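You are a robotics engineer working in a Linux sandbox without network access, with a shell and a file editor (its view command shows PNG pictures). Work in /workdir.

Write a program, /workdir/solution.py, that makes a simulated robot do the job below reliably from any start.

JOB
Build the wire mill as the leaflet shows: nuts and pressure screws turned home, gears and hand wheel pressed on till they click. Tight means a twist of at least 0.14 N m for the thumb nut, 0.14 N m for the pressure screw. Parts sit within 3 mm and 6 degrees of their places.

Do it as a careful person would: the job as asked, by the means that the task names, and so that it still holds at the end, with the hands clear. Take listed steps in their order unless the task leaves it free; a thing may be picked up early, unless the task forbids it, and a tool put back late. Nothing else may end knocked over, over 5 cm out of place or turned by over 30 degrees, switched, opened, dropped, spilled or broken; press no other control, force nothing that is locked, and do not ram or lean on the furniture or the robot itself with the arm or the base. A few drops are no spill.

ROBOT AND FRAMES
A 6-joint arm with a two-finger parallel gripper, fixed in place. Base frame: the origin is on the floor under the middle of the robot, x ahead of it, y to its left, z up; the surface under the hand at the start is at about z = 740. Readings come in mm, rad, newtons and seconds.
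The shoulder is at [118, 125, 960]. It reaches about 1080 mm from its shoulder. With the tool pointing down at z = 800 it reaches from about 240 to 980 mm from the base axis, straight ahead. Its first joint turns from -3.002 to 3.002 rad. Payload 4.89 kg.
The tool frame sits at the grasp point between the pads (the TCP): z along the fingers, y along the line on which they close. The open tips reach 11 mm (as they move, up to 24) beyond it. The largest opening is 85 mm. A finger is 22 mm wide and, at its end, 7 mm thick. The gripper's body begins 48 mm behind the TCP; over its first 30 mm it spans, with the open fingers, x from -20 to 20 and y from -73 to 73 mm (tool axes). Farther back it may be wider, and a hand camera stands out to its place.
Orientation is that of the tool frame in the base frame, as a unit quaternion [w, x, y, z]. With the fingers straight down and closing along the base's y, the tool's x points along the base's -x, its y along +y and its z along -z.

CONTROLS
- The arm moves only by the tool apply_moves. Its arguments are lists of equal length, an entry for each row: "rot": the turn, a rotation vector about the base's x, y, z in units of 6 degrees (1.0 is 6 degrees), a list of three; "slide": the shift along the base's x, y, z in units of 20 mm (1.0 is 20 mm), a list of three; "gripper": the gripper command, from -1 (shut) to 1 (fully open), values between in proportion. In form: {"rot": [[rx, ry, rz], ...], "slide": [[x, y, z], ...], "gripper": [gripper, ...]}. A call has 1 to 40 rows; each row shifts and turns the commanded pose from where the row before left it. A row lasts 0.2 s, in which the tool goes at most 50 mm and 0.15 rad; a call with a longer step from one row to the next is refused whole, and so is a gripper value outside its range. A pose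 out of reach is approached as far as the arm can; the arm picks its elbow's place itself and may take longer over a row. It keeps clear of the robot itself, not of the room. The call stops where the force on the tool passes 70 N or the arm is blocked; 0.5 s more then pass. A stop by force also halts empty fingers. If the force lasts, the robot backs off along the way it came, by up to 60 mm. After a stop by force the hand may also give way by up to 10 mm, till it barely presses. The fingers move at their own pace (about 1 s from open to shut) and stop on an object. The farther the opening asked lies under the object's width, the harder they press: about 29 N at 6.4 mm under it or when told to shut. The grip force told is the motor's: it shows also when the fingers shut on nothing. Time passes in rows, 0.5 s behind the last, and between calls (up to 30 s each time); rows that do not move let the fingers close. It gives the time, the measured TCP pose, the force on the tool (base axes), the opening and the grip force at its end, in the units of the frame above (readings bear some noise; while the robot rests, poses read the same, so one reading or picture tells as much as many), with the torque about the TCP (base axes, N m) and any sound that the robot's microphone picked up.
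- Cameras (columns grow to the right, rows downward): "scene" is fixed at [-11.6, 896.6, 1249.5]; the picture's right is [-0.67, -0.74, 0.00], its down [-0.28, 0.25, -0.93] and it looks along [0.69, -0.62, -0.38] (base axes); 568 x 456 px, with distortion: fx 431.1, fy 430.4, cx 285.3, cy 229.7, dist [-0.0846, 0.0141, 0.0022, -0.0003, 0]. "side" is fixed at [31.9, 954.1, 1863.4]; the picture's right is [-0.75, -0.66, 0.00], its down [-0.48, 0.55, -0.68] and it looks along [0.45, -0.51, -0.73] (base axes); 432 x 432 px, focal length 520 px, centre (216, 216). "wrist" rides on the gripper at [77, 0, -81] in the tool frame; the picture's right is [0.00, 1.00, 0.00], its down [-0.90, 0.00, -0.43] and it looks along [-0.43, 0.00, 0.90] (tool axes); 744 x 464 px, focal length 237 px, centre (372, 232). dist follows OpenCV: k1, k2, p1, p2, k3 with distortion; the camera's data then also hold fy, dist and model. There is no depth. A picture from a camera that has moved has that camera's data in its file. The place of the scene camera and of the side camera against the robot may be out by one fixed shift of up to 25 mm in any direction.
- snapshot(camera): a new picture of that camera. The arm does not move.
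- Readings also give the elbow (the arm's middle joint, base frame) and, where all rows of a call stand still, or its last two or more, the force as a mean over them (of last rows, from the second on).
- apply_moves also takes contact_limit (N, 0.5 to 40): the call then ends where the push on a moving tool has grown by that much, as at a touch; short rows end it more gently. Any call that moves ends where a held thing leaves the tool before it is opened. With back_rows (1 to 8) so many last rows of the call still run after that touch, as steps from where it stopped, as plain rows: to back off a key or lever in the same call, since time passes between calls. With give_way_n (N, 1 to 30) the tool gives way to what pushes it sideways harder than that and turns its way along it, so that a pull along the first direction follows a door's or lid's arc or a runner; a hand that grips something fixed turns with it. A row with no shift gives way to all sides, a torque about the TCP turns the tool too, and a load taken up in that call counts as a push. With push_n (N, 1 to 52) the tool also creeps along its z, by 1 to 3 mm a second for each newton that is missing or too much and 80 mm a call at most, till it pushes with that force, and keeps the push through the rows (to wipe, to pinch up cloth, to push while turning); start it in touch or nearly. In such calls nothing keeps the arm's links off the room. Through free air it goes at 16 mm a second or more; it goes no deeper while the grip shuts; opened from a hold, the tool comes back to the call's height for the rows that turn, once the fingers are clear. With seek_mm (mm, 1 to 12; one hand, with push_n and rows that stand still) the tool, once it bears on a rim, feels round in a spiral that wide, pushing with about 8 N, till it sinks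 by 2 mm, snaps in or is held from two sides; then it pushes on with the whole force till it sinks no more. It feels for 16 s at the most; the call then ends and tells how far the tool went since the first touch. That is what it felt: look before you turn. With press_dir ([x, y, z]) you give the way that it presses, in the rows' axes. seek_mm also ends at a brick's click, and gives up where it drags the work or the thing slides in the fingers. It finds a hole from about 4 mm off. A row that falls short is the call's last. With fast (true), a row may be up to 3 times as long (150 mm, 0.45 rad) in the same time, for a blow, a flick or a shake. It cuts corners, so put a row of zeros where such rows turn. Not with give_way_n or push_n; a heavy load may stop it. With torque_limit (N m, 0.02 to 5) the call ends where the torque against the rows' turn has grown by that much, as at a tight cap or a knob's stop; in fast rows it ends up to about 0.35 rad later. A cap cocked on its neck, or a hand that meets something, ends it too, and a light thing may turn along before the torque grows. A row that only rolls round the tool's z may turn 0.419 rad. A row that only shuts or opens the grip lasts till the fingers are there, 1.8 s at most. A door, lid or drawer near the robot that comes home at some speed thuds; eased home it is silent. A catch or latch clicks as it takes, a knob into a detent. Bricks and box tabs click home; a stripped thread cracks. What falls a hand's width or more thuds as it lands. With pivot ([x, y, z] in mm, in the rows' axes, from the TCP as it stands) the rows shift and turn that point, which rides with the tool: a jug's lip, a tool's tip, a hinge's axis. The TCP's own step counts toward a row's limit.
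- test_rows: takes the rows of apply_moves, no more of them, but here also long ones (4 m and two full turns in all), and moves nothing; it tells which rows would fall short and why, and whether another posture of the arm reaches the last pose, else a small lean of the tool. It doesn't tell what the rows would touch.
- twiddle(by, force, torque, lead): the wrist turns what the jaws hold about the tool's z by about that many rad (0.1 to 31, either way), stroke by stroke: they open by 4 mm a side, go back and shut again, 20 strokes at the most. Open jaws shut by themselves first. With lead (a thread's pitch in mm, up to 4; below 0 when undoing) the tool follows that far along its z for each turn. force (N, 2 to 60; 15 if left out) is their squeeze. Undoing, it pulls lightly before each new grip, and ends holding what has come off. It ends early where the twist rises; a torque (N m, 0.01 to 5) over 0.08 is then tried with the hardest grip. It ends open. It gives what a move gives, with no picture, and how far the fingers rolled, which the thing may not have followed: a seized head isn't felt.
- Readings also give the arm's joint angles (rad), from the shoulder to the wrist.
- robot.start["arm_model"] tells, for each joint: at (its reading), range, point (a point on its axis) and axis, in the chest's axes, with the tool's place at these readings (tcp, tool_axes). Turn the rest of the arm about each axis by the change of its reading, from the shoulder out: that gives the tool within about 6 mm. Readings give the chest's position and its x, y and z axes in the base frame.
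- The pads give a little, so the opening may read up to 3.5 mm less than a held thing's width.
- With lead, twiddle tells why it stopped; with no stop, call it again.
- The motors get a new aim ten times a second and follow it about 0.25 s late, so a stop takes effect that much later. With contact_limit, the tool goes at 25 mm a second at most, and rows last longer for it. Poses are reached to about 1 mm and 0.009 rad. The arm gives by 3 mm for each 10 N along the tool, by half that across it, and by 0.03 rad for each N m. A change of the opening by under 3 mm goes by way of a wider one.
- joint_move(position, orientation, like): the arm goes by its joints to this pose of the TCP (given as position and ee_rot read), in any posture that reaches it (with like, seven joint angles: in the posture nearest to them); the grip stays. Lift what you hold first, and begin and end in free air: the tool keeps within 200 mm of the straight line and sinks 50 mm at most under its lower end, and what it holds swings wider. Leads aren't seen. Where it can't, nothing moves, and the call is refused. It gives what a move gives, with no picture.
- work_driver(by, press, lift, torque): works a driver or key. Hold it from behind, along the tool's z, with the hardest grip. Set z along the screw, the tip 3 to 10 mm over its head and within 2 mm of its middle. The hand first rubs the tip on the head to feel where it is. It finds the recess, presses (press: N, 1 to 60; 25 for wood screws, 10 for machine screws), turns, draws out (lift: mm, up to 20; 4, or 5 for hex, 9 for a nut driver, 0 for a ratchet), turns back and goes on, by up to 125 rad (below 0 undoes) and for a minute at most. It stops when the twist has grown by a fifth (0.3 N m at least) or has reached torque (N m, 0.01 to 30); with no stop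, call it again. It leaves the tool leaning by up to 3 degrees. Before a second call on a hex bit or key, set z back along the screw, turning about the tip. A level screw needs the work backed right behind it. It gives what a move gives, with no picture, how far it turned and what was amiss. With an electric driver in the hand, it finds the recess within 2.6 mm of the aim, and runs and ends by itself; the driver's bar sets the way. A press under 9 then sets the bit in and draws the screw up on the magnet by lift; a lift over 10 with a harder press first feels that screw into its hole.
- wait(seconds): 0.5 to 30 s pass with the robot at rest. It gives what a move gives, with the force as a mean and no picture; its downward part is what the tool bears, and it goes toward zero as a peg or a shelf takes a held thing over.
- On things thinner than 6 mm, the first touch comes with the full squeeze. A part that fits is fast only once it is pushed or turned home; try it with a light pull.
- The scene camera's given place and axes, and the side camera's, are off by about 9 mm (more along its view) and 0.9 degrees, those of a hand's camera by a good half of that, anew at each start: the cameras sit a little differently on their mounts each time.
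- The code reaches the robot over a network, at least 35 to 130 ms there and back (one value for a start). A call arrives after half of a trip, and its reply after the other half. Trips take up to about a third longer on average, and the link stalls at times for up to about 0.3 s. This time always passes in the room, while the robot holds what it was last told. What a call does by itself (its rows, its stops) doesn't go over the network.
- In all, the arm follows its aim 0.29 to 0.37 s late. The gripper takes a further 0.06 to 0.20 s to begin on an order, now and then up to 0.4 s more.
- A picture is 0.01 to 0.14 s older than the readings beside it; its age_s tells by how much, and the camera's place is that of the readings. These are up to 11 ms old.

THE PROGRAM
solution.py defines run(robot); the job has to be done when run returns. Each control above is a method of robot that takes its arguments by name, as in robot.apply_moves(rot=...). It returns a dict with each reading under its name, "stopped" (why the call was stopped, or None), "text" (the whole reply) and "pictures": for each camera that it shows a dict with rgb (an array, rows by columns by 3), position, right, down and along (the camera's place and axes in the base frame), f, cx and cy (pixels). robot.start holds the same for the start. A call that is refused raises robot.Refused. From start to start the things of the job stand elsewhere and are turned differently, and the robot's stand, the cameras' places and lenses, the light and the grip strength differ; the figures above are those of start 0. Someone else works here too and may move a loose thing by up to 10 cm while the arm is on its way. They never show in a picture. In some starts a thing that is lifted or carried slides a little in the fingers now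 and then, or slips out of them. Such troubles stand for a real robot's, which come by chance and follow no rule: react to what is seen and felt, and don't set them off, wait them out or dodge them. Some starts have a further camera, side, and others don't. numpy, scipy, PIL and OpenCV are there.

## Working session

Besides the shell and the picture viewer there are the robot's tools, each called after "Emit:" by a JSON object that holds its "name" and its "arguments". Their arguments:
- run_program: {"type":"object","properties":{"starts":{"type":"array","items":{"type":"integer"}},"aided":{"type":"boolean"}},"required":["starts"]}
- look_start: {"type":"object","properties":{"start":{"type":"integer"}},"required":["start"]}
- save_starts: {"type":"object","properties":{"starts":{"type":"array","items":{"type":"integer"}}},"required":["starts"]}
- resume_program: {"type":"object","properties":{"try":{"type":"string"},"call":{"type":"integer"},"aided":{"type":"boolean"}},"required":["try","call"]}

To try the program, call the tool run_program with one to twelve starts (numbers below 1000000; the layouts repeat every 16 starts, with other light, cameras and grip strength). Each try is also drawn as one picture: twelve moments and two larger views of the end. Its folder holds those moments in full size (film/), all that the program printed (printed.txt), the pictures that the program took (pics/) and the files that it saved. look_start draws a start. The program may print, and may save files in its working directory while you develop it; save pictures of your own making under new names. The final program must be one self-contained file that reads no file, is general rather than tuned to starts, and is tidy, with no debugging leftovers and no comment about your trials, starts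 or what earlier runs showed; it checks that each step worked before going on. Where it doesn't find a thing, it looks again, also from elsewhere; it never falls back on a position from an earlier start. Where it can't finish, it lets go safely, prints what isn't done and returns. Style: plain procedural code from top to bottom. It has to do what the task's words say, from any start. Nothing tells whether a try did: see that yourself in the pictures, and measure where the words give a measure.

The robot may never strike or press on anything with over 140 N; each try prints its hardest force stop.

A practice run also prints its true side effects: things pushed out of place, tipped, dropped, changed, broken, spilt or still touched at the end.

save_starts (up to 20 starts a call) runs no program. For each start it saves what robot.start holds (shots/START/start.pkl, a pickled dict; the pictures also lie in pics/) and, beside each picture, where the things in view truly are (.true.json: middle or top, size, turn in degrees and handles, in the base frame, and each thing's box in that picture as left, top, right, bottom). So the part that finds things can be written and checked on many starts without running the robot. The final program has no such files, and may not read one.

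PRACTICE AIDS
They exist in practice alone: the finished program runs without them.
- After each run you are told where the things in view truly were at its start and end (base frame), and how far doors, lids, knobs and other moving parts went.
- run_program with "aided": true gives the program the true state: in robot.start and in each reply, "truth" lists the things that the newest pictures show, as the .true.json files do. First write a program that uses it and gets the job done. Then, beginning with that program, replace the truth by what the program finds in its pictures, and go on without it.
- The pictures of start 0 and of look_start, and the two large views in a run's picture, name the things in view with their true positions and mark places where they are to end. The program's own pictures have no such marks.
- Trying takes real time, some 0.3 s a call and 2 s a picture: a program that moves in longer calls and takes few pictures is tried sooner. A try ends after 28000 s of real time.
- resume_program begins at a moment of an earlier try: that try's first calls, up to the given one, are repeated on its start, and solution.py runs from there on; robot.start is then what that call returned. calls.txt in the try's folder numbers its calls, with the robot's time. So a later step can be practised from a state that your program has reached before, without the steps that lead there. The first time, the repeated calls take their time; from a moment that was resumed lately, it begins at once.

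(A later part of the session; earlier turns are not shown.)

View /workdir/tmp/m.png

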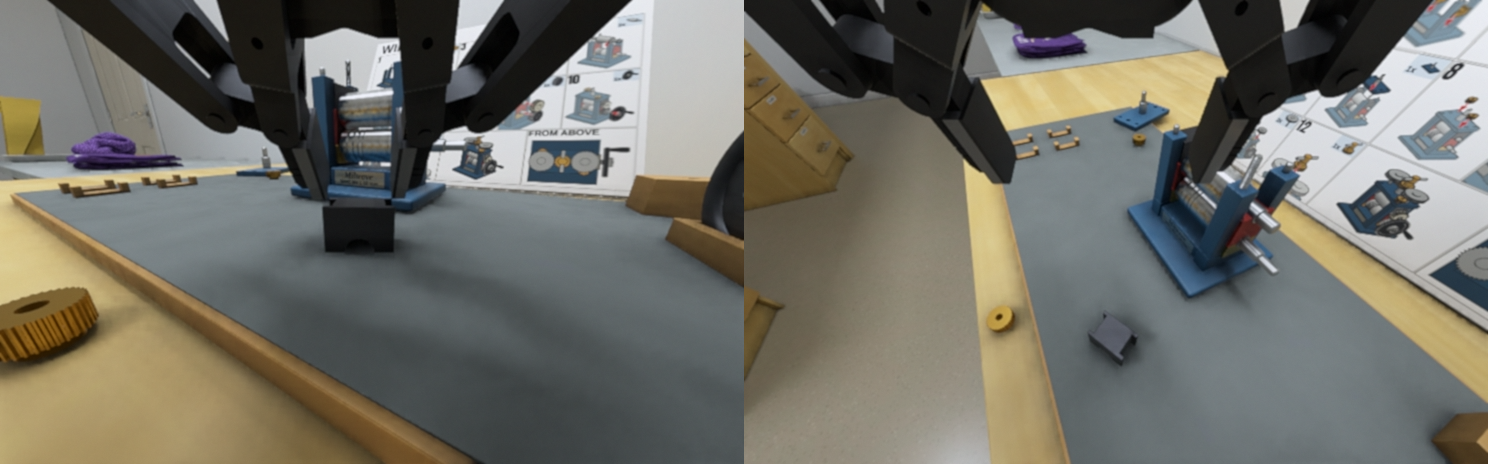

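```bash
cd /workdir && ls && ls src && wc -l src/* && cat src/0_head* src/a_arm*
```

```text
__pycache__
ba.py
build.py
collect.py
dev.py
devlog.py
ed.py
geo.py
lg.py
mdl.py
mont.py
pics
pr.sh
runs
shots
solution.py
src
start0
tmp
xl2.py
xlib.py
0_head.py
a_arm.py
b_shapes.py
c_sight.py
d_find.py
e_parts.py
f_survey.py
g_plan.py
h_steps.py
i_look.py
j_work.py
   11 src/0_head.py
  162 src/a_arm.py
  222 src/b_shapes.py
  267 src/c_sight.py
   41 src/d_find.py
  225 src/e_parts.py
  157 src/f_survey.py
  243 src/g_plan.py
   26 src/h_steps.py
  209 src/i_look.py
  264 src/j_work.py
 1827 total
"""Builds the wire mill from its parts, as the leaflet shows."""
from functools import cache
from itertools import combinations, product
from types import SimpleNamespace as Bag

import cv2
import numpy as np
from scipy.linalg import block_diag
from scipy.optimize import least_squares
from scipy.spatial import ConvexHull
from scipy.spatial.transform import Rotation

# ---------------------------------------------------------------- poses
# Poses are 4x4 matrices in mm. Once the mill is found, all of them are in the mill's frame: the origin is
# under the middle of the mill on the mat, x points away from the robot and y runs along the rolls.

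X, Y, Z = np.eye(3)
DOWN = np.diag([-1.0, 1.0, -1.0])
S = Bag()  # the robot's state and what is known about the bench


class Trouble(Exception):
    """A step did not work out; the message says why."""


def turn(axis, degrees):
    return Rotation.from_rotvec(np.asarray(axis, float) * np.radians(degrees)).as_matrix()


def rotvec(R):
    return Rotation.from_matrix(R).as_rotvec()


def pose(p=(0, 0, 0), R=np.eye(3)):
    T = np.eye(4)
    T[:3, :3], T[:3, 3] = R, p
    return T


def inv(T):
    return pose(-T[:3, :3].T @ T[:3, 3], T[:3, :3].T)


def apply(T, points):
    return np.asarray(points, float) @ T[:3, :3].T + T[:3, 3]


def shifted(T, by):
    return pose(by) @ T


def unit(v):
    return v / (np.linalg.norm(v, axis=-1, keepdims=True) + 1e-12)


def angle(a, b):
    return np.degrees(np.arccos(np.clip(unit(a) @ unit(b), -1, 1)))


def tilt(T):
    """How far tool poses are from pointing straight down, in degrees."""
    return np.degrees(np.arccos(np.clip(-T[..., 2, 2], -1, 1)))


def apart(A, B):
    """Distance in mm and angle in degrees between two poses."""
    return np.linalg.norm(A[:3, 3] - B[:3, 3]), np.degrees(np.linalg.norm(rotvec(A[:3, :3] @ B[:3, :3].T)))


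def swing(a, b):
    """The shortest rotation that takes direction a to direction b."""
    axis = np.cross(a, b)
    if np.linalg.norm(axis) < 1e-9:
        axis = np.cross(a, [0.6, 0.48, 0.64])
    return turn(unit(axis), angle(a, b))


def hand(yaw, lean=0.0):
    """Tool axes pointing down, leaning away from the camera's side by lean and turned by yaw."""
    return turn(Z, yaw) @ turn(Y, -lean) @ DOWN


# ---------------------------------------------------------------- the arm

def measure_arm(start):
    model = start["arm_model"]
    point, axis = np.array(model["point"]), np.array(model["axis"])

    def link(i, j):
        return np.linalg.norm(np.cross(point[j] - point[i], axis[1]))

    S.arm = Bag(base=point[0] + start["chest position"], side=(point[6] - point[0]) @ axis[1],
                stretch=link(1, 3) + link(3, 4), wrist=(point[6] - point[5]) @ -axis[5],
                tool=np.linalg.norm(point[6] - model["tcp"]) + (point[6] - point[5]) @ axis[6],
                roll=model["range"][6][1])


def joints(T):
    """The arm's posture at tool poses: spare reach in mm, angles in rad, and the axes of its wrist and forearm."""
    T = S.mill @ T
    x, z = T[..., :3, 0], T[..., :3, 2]
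    c = T[..., :3, 3] - S.arm.tool * z - S.arm.base
    base = np.arctan2(c[..., 1], c[..., 0]) - np.arcsin(np.minimum(1, S.arm.side / np.hypot(c[..., 0], c[..., 1])))
    n = np.stack([-np.sin(base), np.cos(base), 0 * base], axis=-1)
    e = unit(np.cross(z, n))
    end = c - S.arm.side * n - S.arm.wrist * e
    spare = S.arm.stretch - np.linalg.norm(end, axis=-1)
    rise = np.sqrt(np.maximum(0, spare * (2 * S.arm.stretch - spare)))[..., None] / 2
    return Bag(spare=spare, base=base, bend=np.arccos(np.clip(np.sum(z * n, -1), -1, 1)),
               roll=np.arctan2(np.sum(np.cross(-e, x) * z, -1), np.sum(-e * x, -1)),
               links=[(c + 60 * z, c - 20 * z), (c + 10 * e, c - (S.arm.wrist + 10) * e),
                      (c - S.arm.wrist * e, end - 14 * n), (end + 7 * n, end / 2 + rise * np.cross(unit(end), n))])


def reachable(T):
    j = joints(T)
    return (j.spare > 6) & (j.spare < 600) & (abs(j.bend - np.pi / 2) < 1.15) & (abs(j.roll) < S.arm.roll - 0.15)


def unwound_yaw(T):
    """The tool's yaw in degrees, counted on as the wrist is wound."""
    j, R = joints(T), swing(T[:3, 2], -Z) @ T[:3, :3]
    near = np.degrees(j.base - j.roll - np.arctan2(S.mill[1, 0], S.mill[0, 0]))
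    return near + (np.degrees(np.arctan2(-R[0, 1], R[1, 1])) - near + 180) % 360 - 180


def between(A, B, step, degrees):
    """Poses from A on to B: a straight line, with the wrist turning the way that its range allows."""
    a, b = unwound_yaw(A), unwound_yaw(B)
    la, lb = rotvec(swing(-Z, A[:3, 2])), rotvec(swing(-Z, B[:3, 2]))
    spin = np.hypot(b - a, np.degrees(np.linalg.norm(lb - la)))
    n = int(max(1, np.ceil(apart(A, B)[0] / step), np.ceil(spin / degrees)))
    return [pose(A[:3, 3] + u * (B[:3, 3] - A[:3, 3]),
                 Rotation.from_rotvec(la + u * (lb - la)).as_matrix() @ hand(a + u * (b - a)))
            for u in np.arange(1, n + 1) / n]


def take(reply):
    """Keep the readings of a reply."""
    w, x, y, z = reply["ee_rot"]
    S.reply, S.gap = reply, reply["finger_gap"]
    S.tool = inv(S.mill) @ pose(reply["position"], Rotation.from_quat([x, y, z, w]).as_matrix())
    S.force = S.mill[:3, :3].T @ (reply.get("mean force") or reply["contact_force"])
    S.heard += reply.get("heard") or ""
    return reply["stopped"]


def follow(poses, gaps=None, **options):
    """Run one row for each pose, starting from the measured one. Returns why it stopped early, or None."""
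    gaps = [S.asked] * len(poses) if gaps is None else gaps
    R, chain = S.mill[:3, :3], [S.tool] + list(poses)
    slide = [(R @ (B[:3, 3] - A[:3, 3]) / 20).round(6).tolist() for A, B in zip(chain, poses)]
    rot = [(R @ rotvec(B[:3, :3] @ A[:3, :3].T) / np.radians(6)).round(6).tolist() for A, B in zip(chain, poses)]
    gripper = [float(np.clip(gap / 42.5 - 1, -1, 1)) for gap in gaps]
    S.asked = gaps[-1]
    for i in range(0, len(poses), 40):
        rows = slice(i, i + 40)
        stopped = take(S.robot.apply_moves(slide=slide[rows], rot=rot[rows], gripper=gripper[rows], **options))
        if stopped:
            return stopped
    return None


def move(*goals, step=42.0, degrees=7.5, **options):
    """Go through the given poses in straight lines."""
    poses = []
    for A, B in zip([S.tool] + list(goals), goals):
        poses += between(A, B, step, degrees)
    return follow(poses, **options)


def grip(gap):
    follow([S.tool], [gap])
```

```bash
cd /workdir && cat src/b_shapes* src/c_sight*
```

```text
# ---------------------------------------------------------------- shapes
# A shape is a set of convex solids, with points along its sharp edges and along the axes of its round sides.

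TABLE = -12.0
BOARD = np.array([(-195, -380, TABLE), (105, 360, 0)])
BENCH = np.array([(-243, -700, TABLE), (420, 690, TABLE)])


def shape(step=2.5):
    return Bag(step=step, solids=[], outer=[], edges=[], sides=[])


def samples(s, length):
    n = max(1, round(length / s.step))
    return [((i + 0.5) / n, length / n) for i in range(n)]


def line(s, a, b):
    a, way = np.array(a, float), np.subtract(b, a)
    s.edges += [[*(a + u * way), *unit(way), size] for u, size in samples(s, np.linalg.norm(way))]


def arc(s, r, z, at=np.eye(4), start=0, end=360, share=1.0):
    for u, size in samples(s, r * np.radians(end - start)):
        out = turn(Z, start + u * (end - start))
        s.edges.append([*apply(at, r * out[:, 0] + z * Z), *at[:3, :3] @ out[:, 1], size * share])


def corners(low, high):
    return np.array(list(product(*zip(low, high))), float)


def box(s, low, high, edges=True):
    c = corners(low, high)
    s.solids.append(c)
    for a, b in combinations(c, 2):
        if edges and np.count_nonzero(a - b) == 1:
            line(s, a, b)


def rod(s, r, z0, z1, at=np.eye(4), rims=None):
    ring = np.array([r * turn(Z, a)[:, 0] for a in range(0, 360, 20)])
    s.solids.append(apply(at, np.vstack([ring + z0 * Z, ring + z1 * Z])))
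    for z in (z0, z1) if rims is None else rims:
        arc(s, r, z, at)
    s.sides += [[*apply(at, (z0 + u * (z1 - z0)) * Z), *at[:3, 2], side * r, size]
                for u, size in samples(s, z1 - z0) for side in (1, -1)]


def toothed(s, root, tip, z0, z1):
    rod(s, tip, z0, z1, rims=())
    s.solids[-1][:, :2] *= root / tip
    s.outer.append(s.solids[-1] * (tip / root, tip / root, 1))
    for r, z in product((root, tip), (z0, z1)):
        arc(s, r, z, share=0.35)


def planes_of(solids):
    """The faces of convex solids as an array of plane equations, 20 for each solid."""
    return np.array([np.resize(np.unique(ConvexHull(c).equations.round(5), axis=0), (20, 4)) for c in solids])


def surface(solids, step):
    points = []
    for c in solids:
        for a, b, d in c[ConvexHull(c).simplices]:
            n = int(max(np.linalg.norm([b - a, d - a, d - b], axis=1)) / step * 1.5) + 1
            i, j = np.triu_indices(n + 1)
            points.append(a + np.outer(i / n, b - a) + np.outer((n - j) / n, d - a))
    points = np.vstack(points)
    return points[np.unique((points / step).round(), axis=0, return_index=True)[1]]


def finish(s, **more):
    s.edges, s.sides = np.reshape(s.edges, (-1, 7)), np.reshape(s.sides, (-1, 8))
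    solids = s.solids + s.outer
    s.planes, s.bulk = planes_of(s.solids), planes_of(solids)
    s.skin = surface(solids, max(2.5, s.step * 0.6) if s.step < 10 else 40)
    s.hull = np.vstack(solids)[ConvexHull(np.vstack(solids)).vertices]
    s.radius = np.linalg.norm(s.hull, axis=1).max()
    s.sketches, s.probes = {}, s.skin[np.linspace(0, len(s.skin) - 1, 32).astype(int)] * 0.9
    vars(s).update(more)
    return s


def block_shape(height, notches):
    """A slider with an H-shaped plan; notches holds 1 for a half bore on top and -1 for one below."""
    s, h, r = shape(), height / 2, 7.4
    half_bore = pose(R=turn(Y, 90))
    for sx, sy in product((1, -1), (1, -1)):
        plan = np.array([(0, 12.4), (8.5, 12.4), (8.5, 16.8), (11.3, 16.8)]) * (sx, sy)
        box(s, (*plan[1], -h), (*plan[3], h), edges=False)
        for p in plan[1:]:
            line(s, (*p, -h), (*p, h))
        for side in (1, -1):
            path = [*plan, (11.3 * sx, r * sy * (side in notches))] + [(0, r * sy)] * (side in notches)
            for a, b in zip(path, path[1:]):
                line(s, (*a, side * h), (*b, side * h))
    for side, x in product(notches, (11.3, -11.3)):
        arc(s, r, x, shifted(half_bore, side * (h + 0.4) * Z), 93 - 90 * side - 180, 87 - 90 * side)
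    cuts = [(-12.4, 0), (-r, 0), (-5.2, 4.9), (0, 7), (5.2, 4.9), (r, 0), (12.4, 0)]
    for pair in zip(cuts, cuts[1:]):
        s.solids.append(np.array([(x, y, side * (h - depth * (side in notches)))
                                  for x in (11.3, -11.3) for y, depth in pair for side in (1, -1)]))
    return s


def frame_shape():
    s = shape(5)
    box(s, (-53.5, -64, 0), (53.5, 64, 11))
    box(s, (-26, -34, 11), (26, 34, 28))
    for sy in (1, -1):
        box(s, (-13, 34 * sy, 11), (13, 50 * sy, 33.5), edges=False)
        for y in (34, 50):
            line(s, (-13, y * sy, 33.5), (13, y * sy, 33.5))
        for sx in (1, -1):
            box(s, (13 * sx, 34 * sy, 11), (29 * sx, 50 * sy, 110.4))
            r, top = (3, 136) if sx == sy else (2.5, 117.5)
            rod(s, r, 110.4, top, pose((21 * sx, 42 * sy, 0)), rims=[top])
    return s


def board_shape():
    s = shape(12)
    box(s, BOARD[0], BOARD[1], edges=False)
    mat = [(-192, -377, 0), (102, -377, 0), (102, 357, 0), (-192, 357, 0)]
    for a, b in zip(mat, mat[1:] + mat):
        line(s, a, b)
    return s


def holder_shape(dx, dy, height):
    s = shape(5)
    box(s, (-dx, -dy, 0), (dx, dy, height))
    return s


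def leaflet_shape():
    """The leaflet on its stand, with the origin in the middle of its lower edge."""
    s, top = shape(10), turn(Y, -60) @ (303 * X)
    s.solids.append(np.array([p + y * Y for p in (0 * X, 4 * X, top, top + 4 * X) for y in (-214, 214)]))
    box(s, (2, -214, 0), (190, 214, 2), edges=False)
    return s


def pad_edges():
    """Edge rows of the wide open finger pads, in the tool frame."""
    s = shape(2)
    for side in (1, -1):
        line(s, (-7, 42.5 * side, 10.45), (7, 42.5 * side, 10.45))
        for x, y in ((-10.3, 42.5), (10.8, 44.35), (10.8, 49.55)):
            line(s, (x, y * side, -22), (x, y * side, 5))
    return np.array(s.edges)


def nut_shape():
    s = shape(2)
    rod(s, 11.0, -3, 6.8)
    rod(s, 7, -6.8, -3)
    for z in (-6.8, 6.8):
        arc(s, 3.1, z)
    return s


def plate_shape():
    s = shape(4)
    box(s, (-28.9, -53.7, -10), (28.9, 53.7, -0.4))
    rod(s, 8, -0.4, 21.5)
    rod(s, 4.8, 21.5, 39)
    for x, y, z in product((-21, 0, 21), (-42, 42), (-10, -0.4)):
        arc(s, 3.3 if x else 4.36, z, pose((x, y, 0)))
    return s


def roll_shape(steps):
    """A roll with its gear end along z; steps gives the radius and the end of each seat."""
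    s, z = shape(3.5), 54.5
    rod(s, 16, -29, 29)
    rod(s, 7, -54.5, -29)
    rod(s, 7, 29, z)
    for r, end in steps:
        rod(s, r, z, end)
        z = end
    return s


def gear_shape():
    s = shape()
    toothed(s, 15, 17.9, -7, 7)
    for z in (-7, 7):
        arc(s, 5.7, z)
    return s


def wheel_shape():
    s = shape(4)
    rod(s, 35.7, -3.3, 2.7)
    rod(s, 11.1, -6.2, 9.6)
    rod(s, 3.7, 2.7, 22, pose((30.2, 0, 0)), rims=())
    rod(s, 5.2, 22, 36.4, pose((30.2, 0, 0)), rims=[36.4])
    for z in (-6.2, 9.6):
        arc(s, 4.2, z)
    return s


def screw_shape():
    s = shape(3)
    toothed(s, 24.7, 27.2, -5, 5)
    rod(s, 8.9, 5, 6.4, rims=[6.4])
    rod(s, 4, -40.2, -5)
    return s


def pinion_shape():
    s = shape()
    toothed(s, 14.4, 17, -18, -8.3)
    rod(s, 8.8, -8.3, 19.5)
    rod(s, 4, -28, 28, pose((0, 0, 12.8), turn(Y, 90)))
    arc(s, 5, -18)
    return s


# ---------------------------------------------------------------- the hand

def tip_reach(gap):
    """How far the fingertips stand out beyond the TCP."""
    return np.sqrt(57.1 ** 2 - (gap / 2 - 5) ** 2) - 32.7


def hand_boxes(gap, closed=None):
    """Boxes round the hand as (low, high) corners in the tool frame, taking in the way from gap to closed."""
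    closed = gap if closed is None else closed
    inner, h, t = closed / 2, gap / 2, tip_reach(closed)
    finger = [((-11, inner, t - 38), (11, h + 7.3, t)), ((-7.5, inner + 7, t - 38), (7.5, h + 13.7, t - 6.3)),
              ((-14, inner, t - 60), (14, h + 15, t - 38)), ((-14, inner, t - 60), (14, h + 32, t - 43)),
              ((-17, max(inner, 6), -62), (17, min(75, h + 46), t - 58)), ((-19.5, 6, -92), (19.5, 75, -62))]
    other = [((a[0], -b[1], a[2]), (b[0], -a[1], b[2])) for a, b in finger]
    return np.array(other + finger + [((-15, -42, -101), (15, 42, -48)), ((-38, -40, -200), (38, 40, -101)),
                                      ((-54, -18, -118), (-31, 18, -82)), ((37, -16, -125), (97, 16, -82))])


def carried(planes, T):
    """Plane equations taken along by a pose."""
    normals = planes[..., :3] @ T[:3, :3].T
    return np.concatenate([normals, planes[..., 3:] - (normals @ T[:3, 3])[..., None]], axis=-1)


# ---------------------------------------------------------------- pictures and edges

def view_of(picture):
    """A picture of the wrist camera with what is needed to measure in it."""
    axes = Rotation.from_matrix(np.transpose([picture[k] for k in ("right", "down", "along")])).as_matrix()
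    rgb = np.asarray(picture["rgb"], np.uint8)
    tones = cv2.GaussianBlur(np.sqrt(rgb.astype(np.float32) + 8) * 2000, (0, 0), 0.6).astype(np.uint16)
    return Bag(rig=pose(picture["position"], axes), tool=S.mill @ S.tool, rgb=rgb, tones=tones, f=picture["f"],
               centre=np.array([picture["cx"], picture["cy"]]) - 0.5, size=np.array(rgb.shape[1::-1]),
               fingers=[corners(*b) for b in hand_boxes(S.gap)[:-3]])


def snapshot():
    return view_of(S.robot.snapshot(camera="wrist")["pictures"]["wrist"])


def camera(view):
    return inv(S.mill) @ view.rig @ S.mount


def project(view, points):
    """Pixels and depths of points."""
    c = apply(inv(camera(view)), points)
    depth = np.maximum(c[..., 2], 1.0)
    return c[..., :2] / depth[..., None] * view.f + view.centre, depth


def hidden(planes, points, eye, skin=0.15):
    """Which points have one of the solids between them and the eye."""
    flat = planes.reshape(-1, 4).T.astype(np.float32)
    a = (np.float32(points) @ flat[:3] + flat[3] + np.float32(skin)).reshape(len(points), *planes.shape[:2])
    b = (np.float32(eye - points) @ flat[:3] + np.float32(1e-6)).reshape(a.shape)
    t = -a / np.where(b == 0, np.float32(1e-9), b)
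    return (np.where(b < 0, t, 0).max(2) < np.where(b >= 0, t, 1).min(2)).any(1)


def outline(s, eye):
    """The edge points of a shape that an eye sees, in the shape's frame: places, directions and lengths."""
    centre, axis, r = s.sides[:, :3], s.sides[:, 3:6], s.sides[:, 6:7]
    out = eye - centre - axis * np.sum((eye - centre) * axis, axis=1, keepdims=True)
    k = abs(r) / (np.linalg.norm(out, axis=1, keepdims=True) + 1e-9)
    limb = centre + abs(r) * k * unit(out) + r * np.sqrt(abs(1 - k * k)) * np.cross(axis, unit(out))
    rows = np.vstack([s.edges, np.hstack([limb, axis, s.sides[:, 7:]])[k[:, 0] < 1]])
    return rows[~hidden(s.planes, rows[:, :3], eye)]


def screens(view, centre, radius, but):
    """The solids of the hand and of other things that may hide something round a centre."""
    if not hasattr(view, "planes"):
        view.planes = planes_of(view.fingers)
    eye = camera(view)[:3, 3]
    planes = [carried(view.planes, inv(S.mill) @ view.tool)]
    for thing in S.things:
        if thing is not but and thing.pose is not None:
            p = thing.pose[:3, 3]
            along = np.clip((p - eye) @ unit(centre - eye), 0, np.linalg.norm(centre - eye))
            if np.linalg.norm(eye + along * unit(centre - eye) - p) < radius + thing.shape.radius:
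                planes.append(carried(thing.shape.planes, thing.pose))
    return np.vstack(planes)


def seen_edges(s, T, view, but):
    """The rows of outline that show in a view when the shape stands at T."""
    eye = camera(view)[:3, 3]
    rows = outline(s, apply(inv(T), eye))
    uv, depth = project(view, apply(T, rows[:, :3]))
    rows = rows[(depth > 30) & (uv > 4).all(1) & (uv < view.size - 5).all(1)]
    return rows[~hidden(screens(view, T[:3, 3], s.radius, but), apply(T, rows[:, :3]), eye, 0.6)]


def find_edges(view, uv, normal, span):
    """Look across each predicted edge for the real one: its offset in pixels, its contrast and how well it runs."""
    steps = np.arange(-span - 1, span + 1.01, 0.5)
    along = normal[:, ::-1] * (1, -1)
    grid = uv[:, None, None] + steps[:, None, None] * normal[:, None, None] + [[-1], [0], [1]] * along[:, None, None]
    strip = cv2.remap(view.tones, np.float32(grid).reshape(len(uv), -1, 2), None, cv2.INTER_CUBIC,
                      borderMode=cv2.BORDER_REPLICATE).reshape(len(uv), -1, 3, 3).astype(np.float32) / 100
    mean = (strip[:, :, 0] + strip[:, :, 1] + strip[:, :, 2]) / 3
    slope = np.linalg.norm(mean[:, 2:] - mean[:, :-2], axis=2)
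    peaks = slope[:, 1:-1] * ((slope[:, 1:-1] >= slope[:, :-2]) & (slope[:, 1:-1] > slope[:, 2:]))
    i, n = (np.sqrt(peaks) * np.exp(-(steps[2:-2] / span) ** 2)).argmax(1), np.arange(len(uv))
    a, b, c = slope[n, i], slope[n, i + 1], slope[n, i + 2]
    offset = steps[i + 2] + 0.5 * np.clip(0.5 * (a - c) / np.minimum(a - 2 * b + c, -1e-6), -1, 1)
    across = np.linalg.norm(strip[n, i + 2, 2] - strip[n, i + 2, 0], axis=1) / 2
    return offset, peaks[n, i], b * b / (b * b + 4 * across * across + 1e-6)


def measure(view, rows, T, span):
    """Compare edge rows of a shape at T with a view."""
    points = apply(T, rows[:, :3])
    uv, depth = project(view, points)
    run = (project(view, points + 0.1 * rows[:, 3:6] @ T[:3, :3].T)[0] - uv) * 10
    normal = unit(run[:, ::-1] * (-1, 1))
    offset, contrast, straight = find_edges(view, uv, normal, span)
    R = camera(view)[:3, :3]
    pull = np.c_[normal * view.f, -np.sum(normal * (uv - view.centre), axis=1)] / depth[:, None] @ R.T
    return Bag(points=points, uv=uv, pull=pull, offset=offset, contrast=contrast, straight=straight,
               pixels=np.linalg.norm(run, axis=1) * rows[:, 6])


def nudge(T, step):
    return pose(T[:3, 3] + step[:3], Rotation.from_rotvec(step[3:]).as_matrix() @ T[:3, :3])


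def best_step(J, measured, span, gone):
    """The robust least squares step onto measured edges, held back by the way that is gone already."""
    offset, step = np.concatenate([m.offset for m in measured]), np.zeros(len(gone))
    weight = np.concatenate([np.minimum(m.pixels, 5) * m.straight / (1 + 100 / (m.contrast ** 2 + 1e-6))
                             for m in measured])
    for k in (0.6, 0.4, 0.3, 0.2, 0.2):
        JW = J.T * (weight / (1 + ((offset - J @ step) / (k * span)) ** 2))
        step = np.linalg.solve(JW @ J + np.eye(len(gone)), JW @ offset - gone)
    return step


def fit(s, T, views, spans=(4, 3, 2, 1.5), slack=(5, 5, 5, 15, 15, 15), axes=np.eye(3), but=None):
    """Move a shape onto its edges in the views. slack: how far it may be from T, in mm and degrees along axes."""
    basis, gone = block_diag(axes, axes) * np.r_[slack[:3], np.radians(slack[3:])], np.zeros(6)
    for i, span in enumerate(spans):
        if i % 3 == 0:
            seen = [(view, rows) for view in views for rows in [seen_edges(s, T, view, but)] if len(rows) > 3]
        if not seen:
            break
        measured = [measure(view, rows, T, span) for view, rows in seen]
        J = np.vstack([np.hstack([m.pull, np.cross(m.points - T[:3, 3], m.pull)]) for m in measured])
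        step = best_step(J @ basis, measured, span, gone)
        T, gone = nudge(T, basis @ step), gone + step
    return T


def agreement(s, T, views, but=None):
    """How many pixels of a shape's edges should show in the views, and how many of them do."""
    due = found = 0.0
    for view in views:
        rows = seen_edges(s, T, view, but)
        if len(rows):
            m = measure(view, rows, T, 2)
            due += m.pixels.sum()
            found += m.pixels @ (m.straight * m.contrast ** 2 / (m.contrast ** 2 + 25) / (1 + (m.offset / 0.9) ** 4))
    return due, found


def shares(s, poses, views, but=None):
    """The share of a shape's edges that shows at each of some rival poses; what is hidden counts against a pose."""
    due, found = np.transpose([agreement(s, T, views, but) for T in poses])
    return (found + 0.3 * (due.max() - due)) / (due.max() + 40) * (found > 0.1 * due.max())


# ---------------------------------------------------------------- searching for a shape

SPIRAL = np.array([turn(Z, 137.508 * i) @ turn(Y, np.degrees(np.arccos(1 - (i + 0.5) / 60))) @ Z for i in range(120)])


def sketch(s, k):
    """64 evenly spread edge rows of a shape, as seen from the k-th direction of SPIRAL."""
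    if k not in s.sketches:
        rows = outline(s, SPIRAL[k] * max(220, 2 * s.radius))
        total = np.cumsum(rows[:, 6])
        s.sketches[k] = np.c_[rows[np.searchsorted(total, (np.arange(64) + 0.5) / 64 * total[-1]), :6],
                              np.full(64, total[-1] / 64)]
    return s.sketches[k]


def edge_maps(view, middle, half, cell):
    """How much each cell round a pixel looks like an edge, for 8 directions of its normal."""
    size = int(2 * half * cell) + 1
    crop = cv2.warpAffine(view.tones, np.c_[np.eye(2), half * cell - middle], (size, size),
                          borderMode=cv2.BORDER_REPLICATE).astype(np.float32) / 100
    gx, gy = cv2.Sobel(crop, -1, 1, 0) / 8, cv2.Sobel(crop, -1, 0, 1) / 8
    xx, xy, yy = [cv2.GaussianBlur(g.sum(2), (0, 0), 0.6) for g in (gx * gx, gx * gy, gy * gy)]
    maps, disc = [], np.ones((int(cell / 1.5) * 2 + 1,) * 2, np.uint8)
    for a in np.arange(8) * np.pi / 8:
        c, s = float(np.cos(a)), float(np.sin(a))
        across = c * c * xx + 2 * c * s * xy + s * s * yy
        edge = cv2.GaussianBlur(cv2.dilate(across / (across + 6 * (xx + yy - across) + 40), disc), (0, 0), 0.5 * cell)
        edge = cv2.warpAffine(edge, np.c_[np.eye(2) / cell, [0, 0]], (2 * half + 1,) * 2)
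        maps.append(edge - 0.5 * cv2.GaussianBlur(edge, (0, 0), 3) - 0.15)
    return np.array(maps)


def stuff_map(view, middle, half, cell):
    """How much each cell round a pixel stands out from the mat or the table."""
    stuff = np.float32(view.bare * (view.stuff.sum(2) / 255 - 0.7))
    return cv2.warpAffine(stuff, np.c_[np.eye(2) * 2 / cell, half - (middle - 0.5) / cell], (2 * half + 1,) * 2)


def search(s, views, poses, shifts, keep=5):
    """Try every pose with every shift in the views; returns the best few that differ from each other."""
    poses, scores = np.array(poses), np.zeros((len(poses), len(shifts)), np.float32)
    R, middle = poses[:, :3, :3], poses[:, :3, 3].mean(0)
    for view in views:
        towards = np.einsum("hij,hi->hj", R, camera(view)[:3, 3] - poses[:, :3, 3])
        rows = np.array([sketch(s, k) for k in (towards @ SPIRAL.T).argmax(1)])
        points = np.hstack([rows[..., :3], np.tile(s.probes, (len(R), 1, 1))]) @ R.transpose(0, 2, 1)
        points += poses[:, None, :3, 3]
        uv, (centre, depth) = project(view, points)[0], project(view, middle)
        run = (project(view, points[:, :64] + 0.1 * rows[..., 3:6] @ R.transpose(0, 2, 1))[0] - uv[:, :64]) * 10
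        cell = np.clip(s.radius / 16 * view.f / depth, 1, 4)
        cells, moves = (uv - centre) / cell, (project(view, middle + shifts)[0] - centre) / cell
        moves = np.clip(moves, -40, 40).round().astype(int)
        cells = np.clip(cells, -70, 70).round().astype(int)
        half = abs(cells).max() + abs(moves).max() + 1
        n = 2 * half + 1
        inner = stuff_map(view, centre, half, cell) if hasattr(view, "stuff") else np.zeros((n, n), np.float32)
        maps = np.append(edge_maps(view, centre, half, cell), inner)
        bins = (np.arctan2(run[..., 0], -run[..., 1]) * 8 / np.pi).round().astype(int) % 8
        bins = np.pad(bins, ((0, 0), (0, 32)), constant_values=8)
        index = ((bins * n + cells[..., 1] + half) * n + cells[..., 0] + half).astype(np.int32)
        moves, back = np.unique((moves @ (1, n)).astype(np.int32), return_inverse=True)
        weight = np.pad(np.linalg.norm(run, axis=2) * rows[..., 6], ((0, 0), (0, 32)), "mean")
        weight = np.float32(weight * ((uv > 0) & (uv < view.size)).all(2))
        for h in range(len(poses)):
            scores[h] += (weight[h] @ maps.take(index[h, :, None] + moves))[back]
    best = []
    for h in np.argsort(-scores.max(1)):
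        T = shifted(poses[h], shifts[scores[h].argmax()])
        if all(mismatch(s, T, other) > 0.25 * s.radius for other in best):
            best.append(T)
        if len(best) == keep:
            break
    return best


def grid(reach, step, heights=(0,)):
    steps = np.arange(-round(reach / step), round(reach / step) + 1) * step
    return np.array([(x, y, z) for x in steps for y in steps for z in heights if np.hypot(x, y) <= reach + step / 2])


def twin(s, T, near):
    """Of the poses that look the same as T, the one that is turned least from near."""
    if s.round:
        options = [swing(near[:3, 2], T[:3, :3] @ F[:, 2]) @ near[:3, :3] for F in s.twins]
    else:
        options = [T[:3, :3] @ F for F in s.twins]
    return pose(T[:3, 3], max(options, key=lambda R: np.sum(R * near[:3, :3])))


def mismatch(s, A, B):
    """The farthest that a corner of a shape moves between two poses."""
    return np.linalg.norm(apply(twin(s, A, B), s.hull) - apply(B, s.hull), axis=1).max()
```

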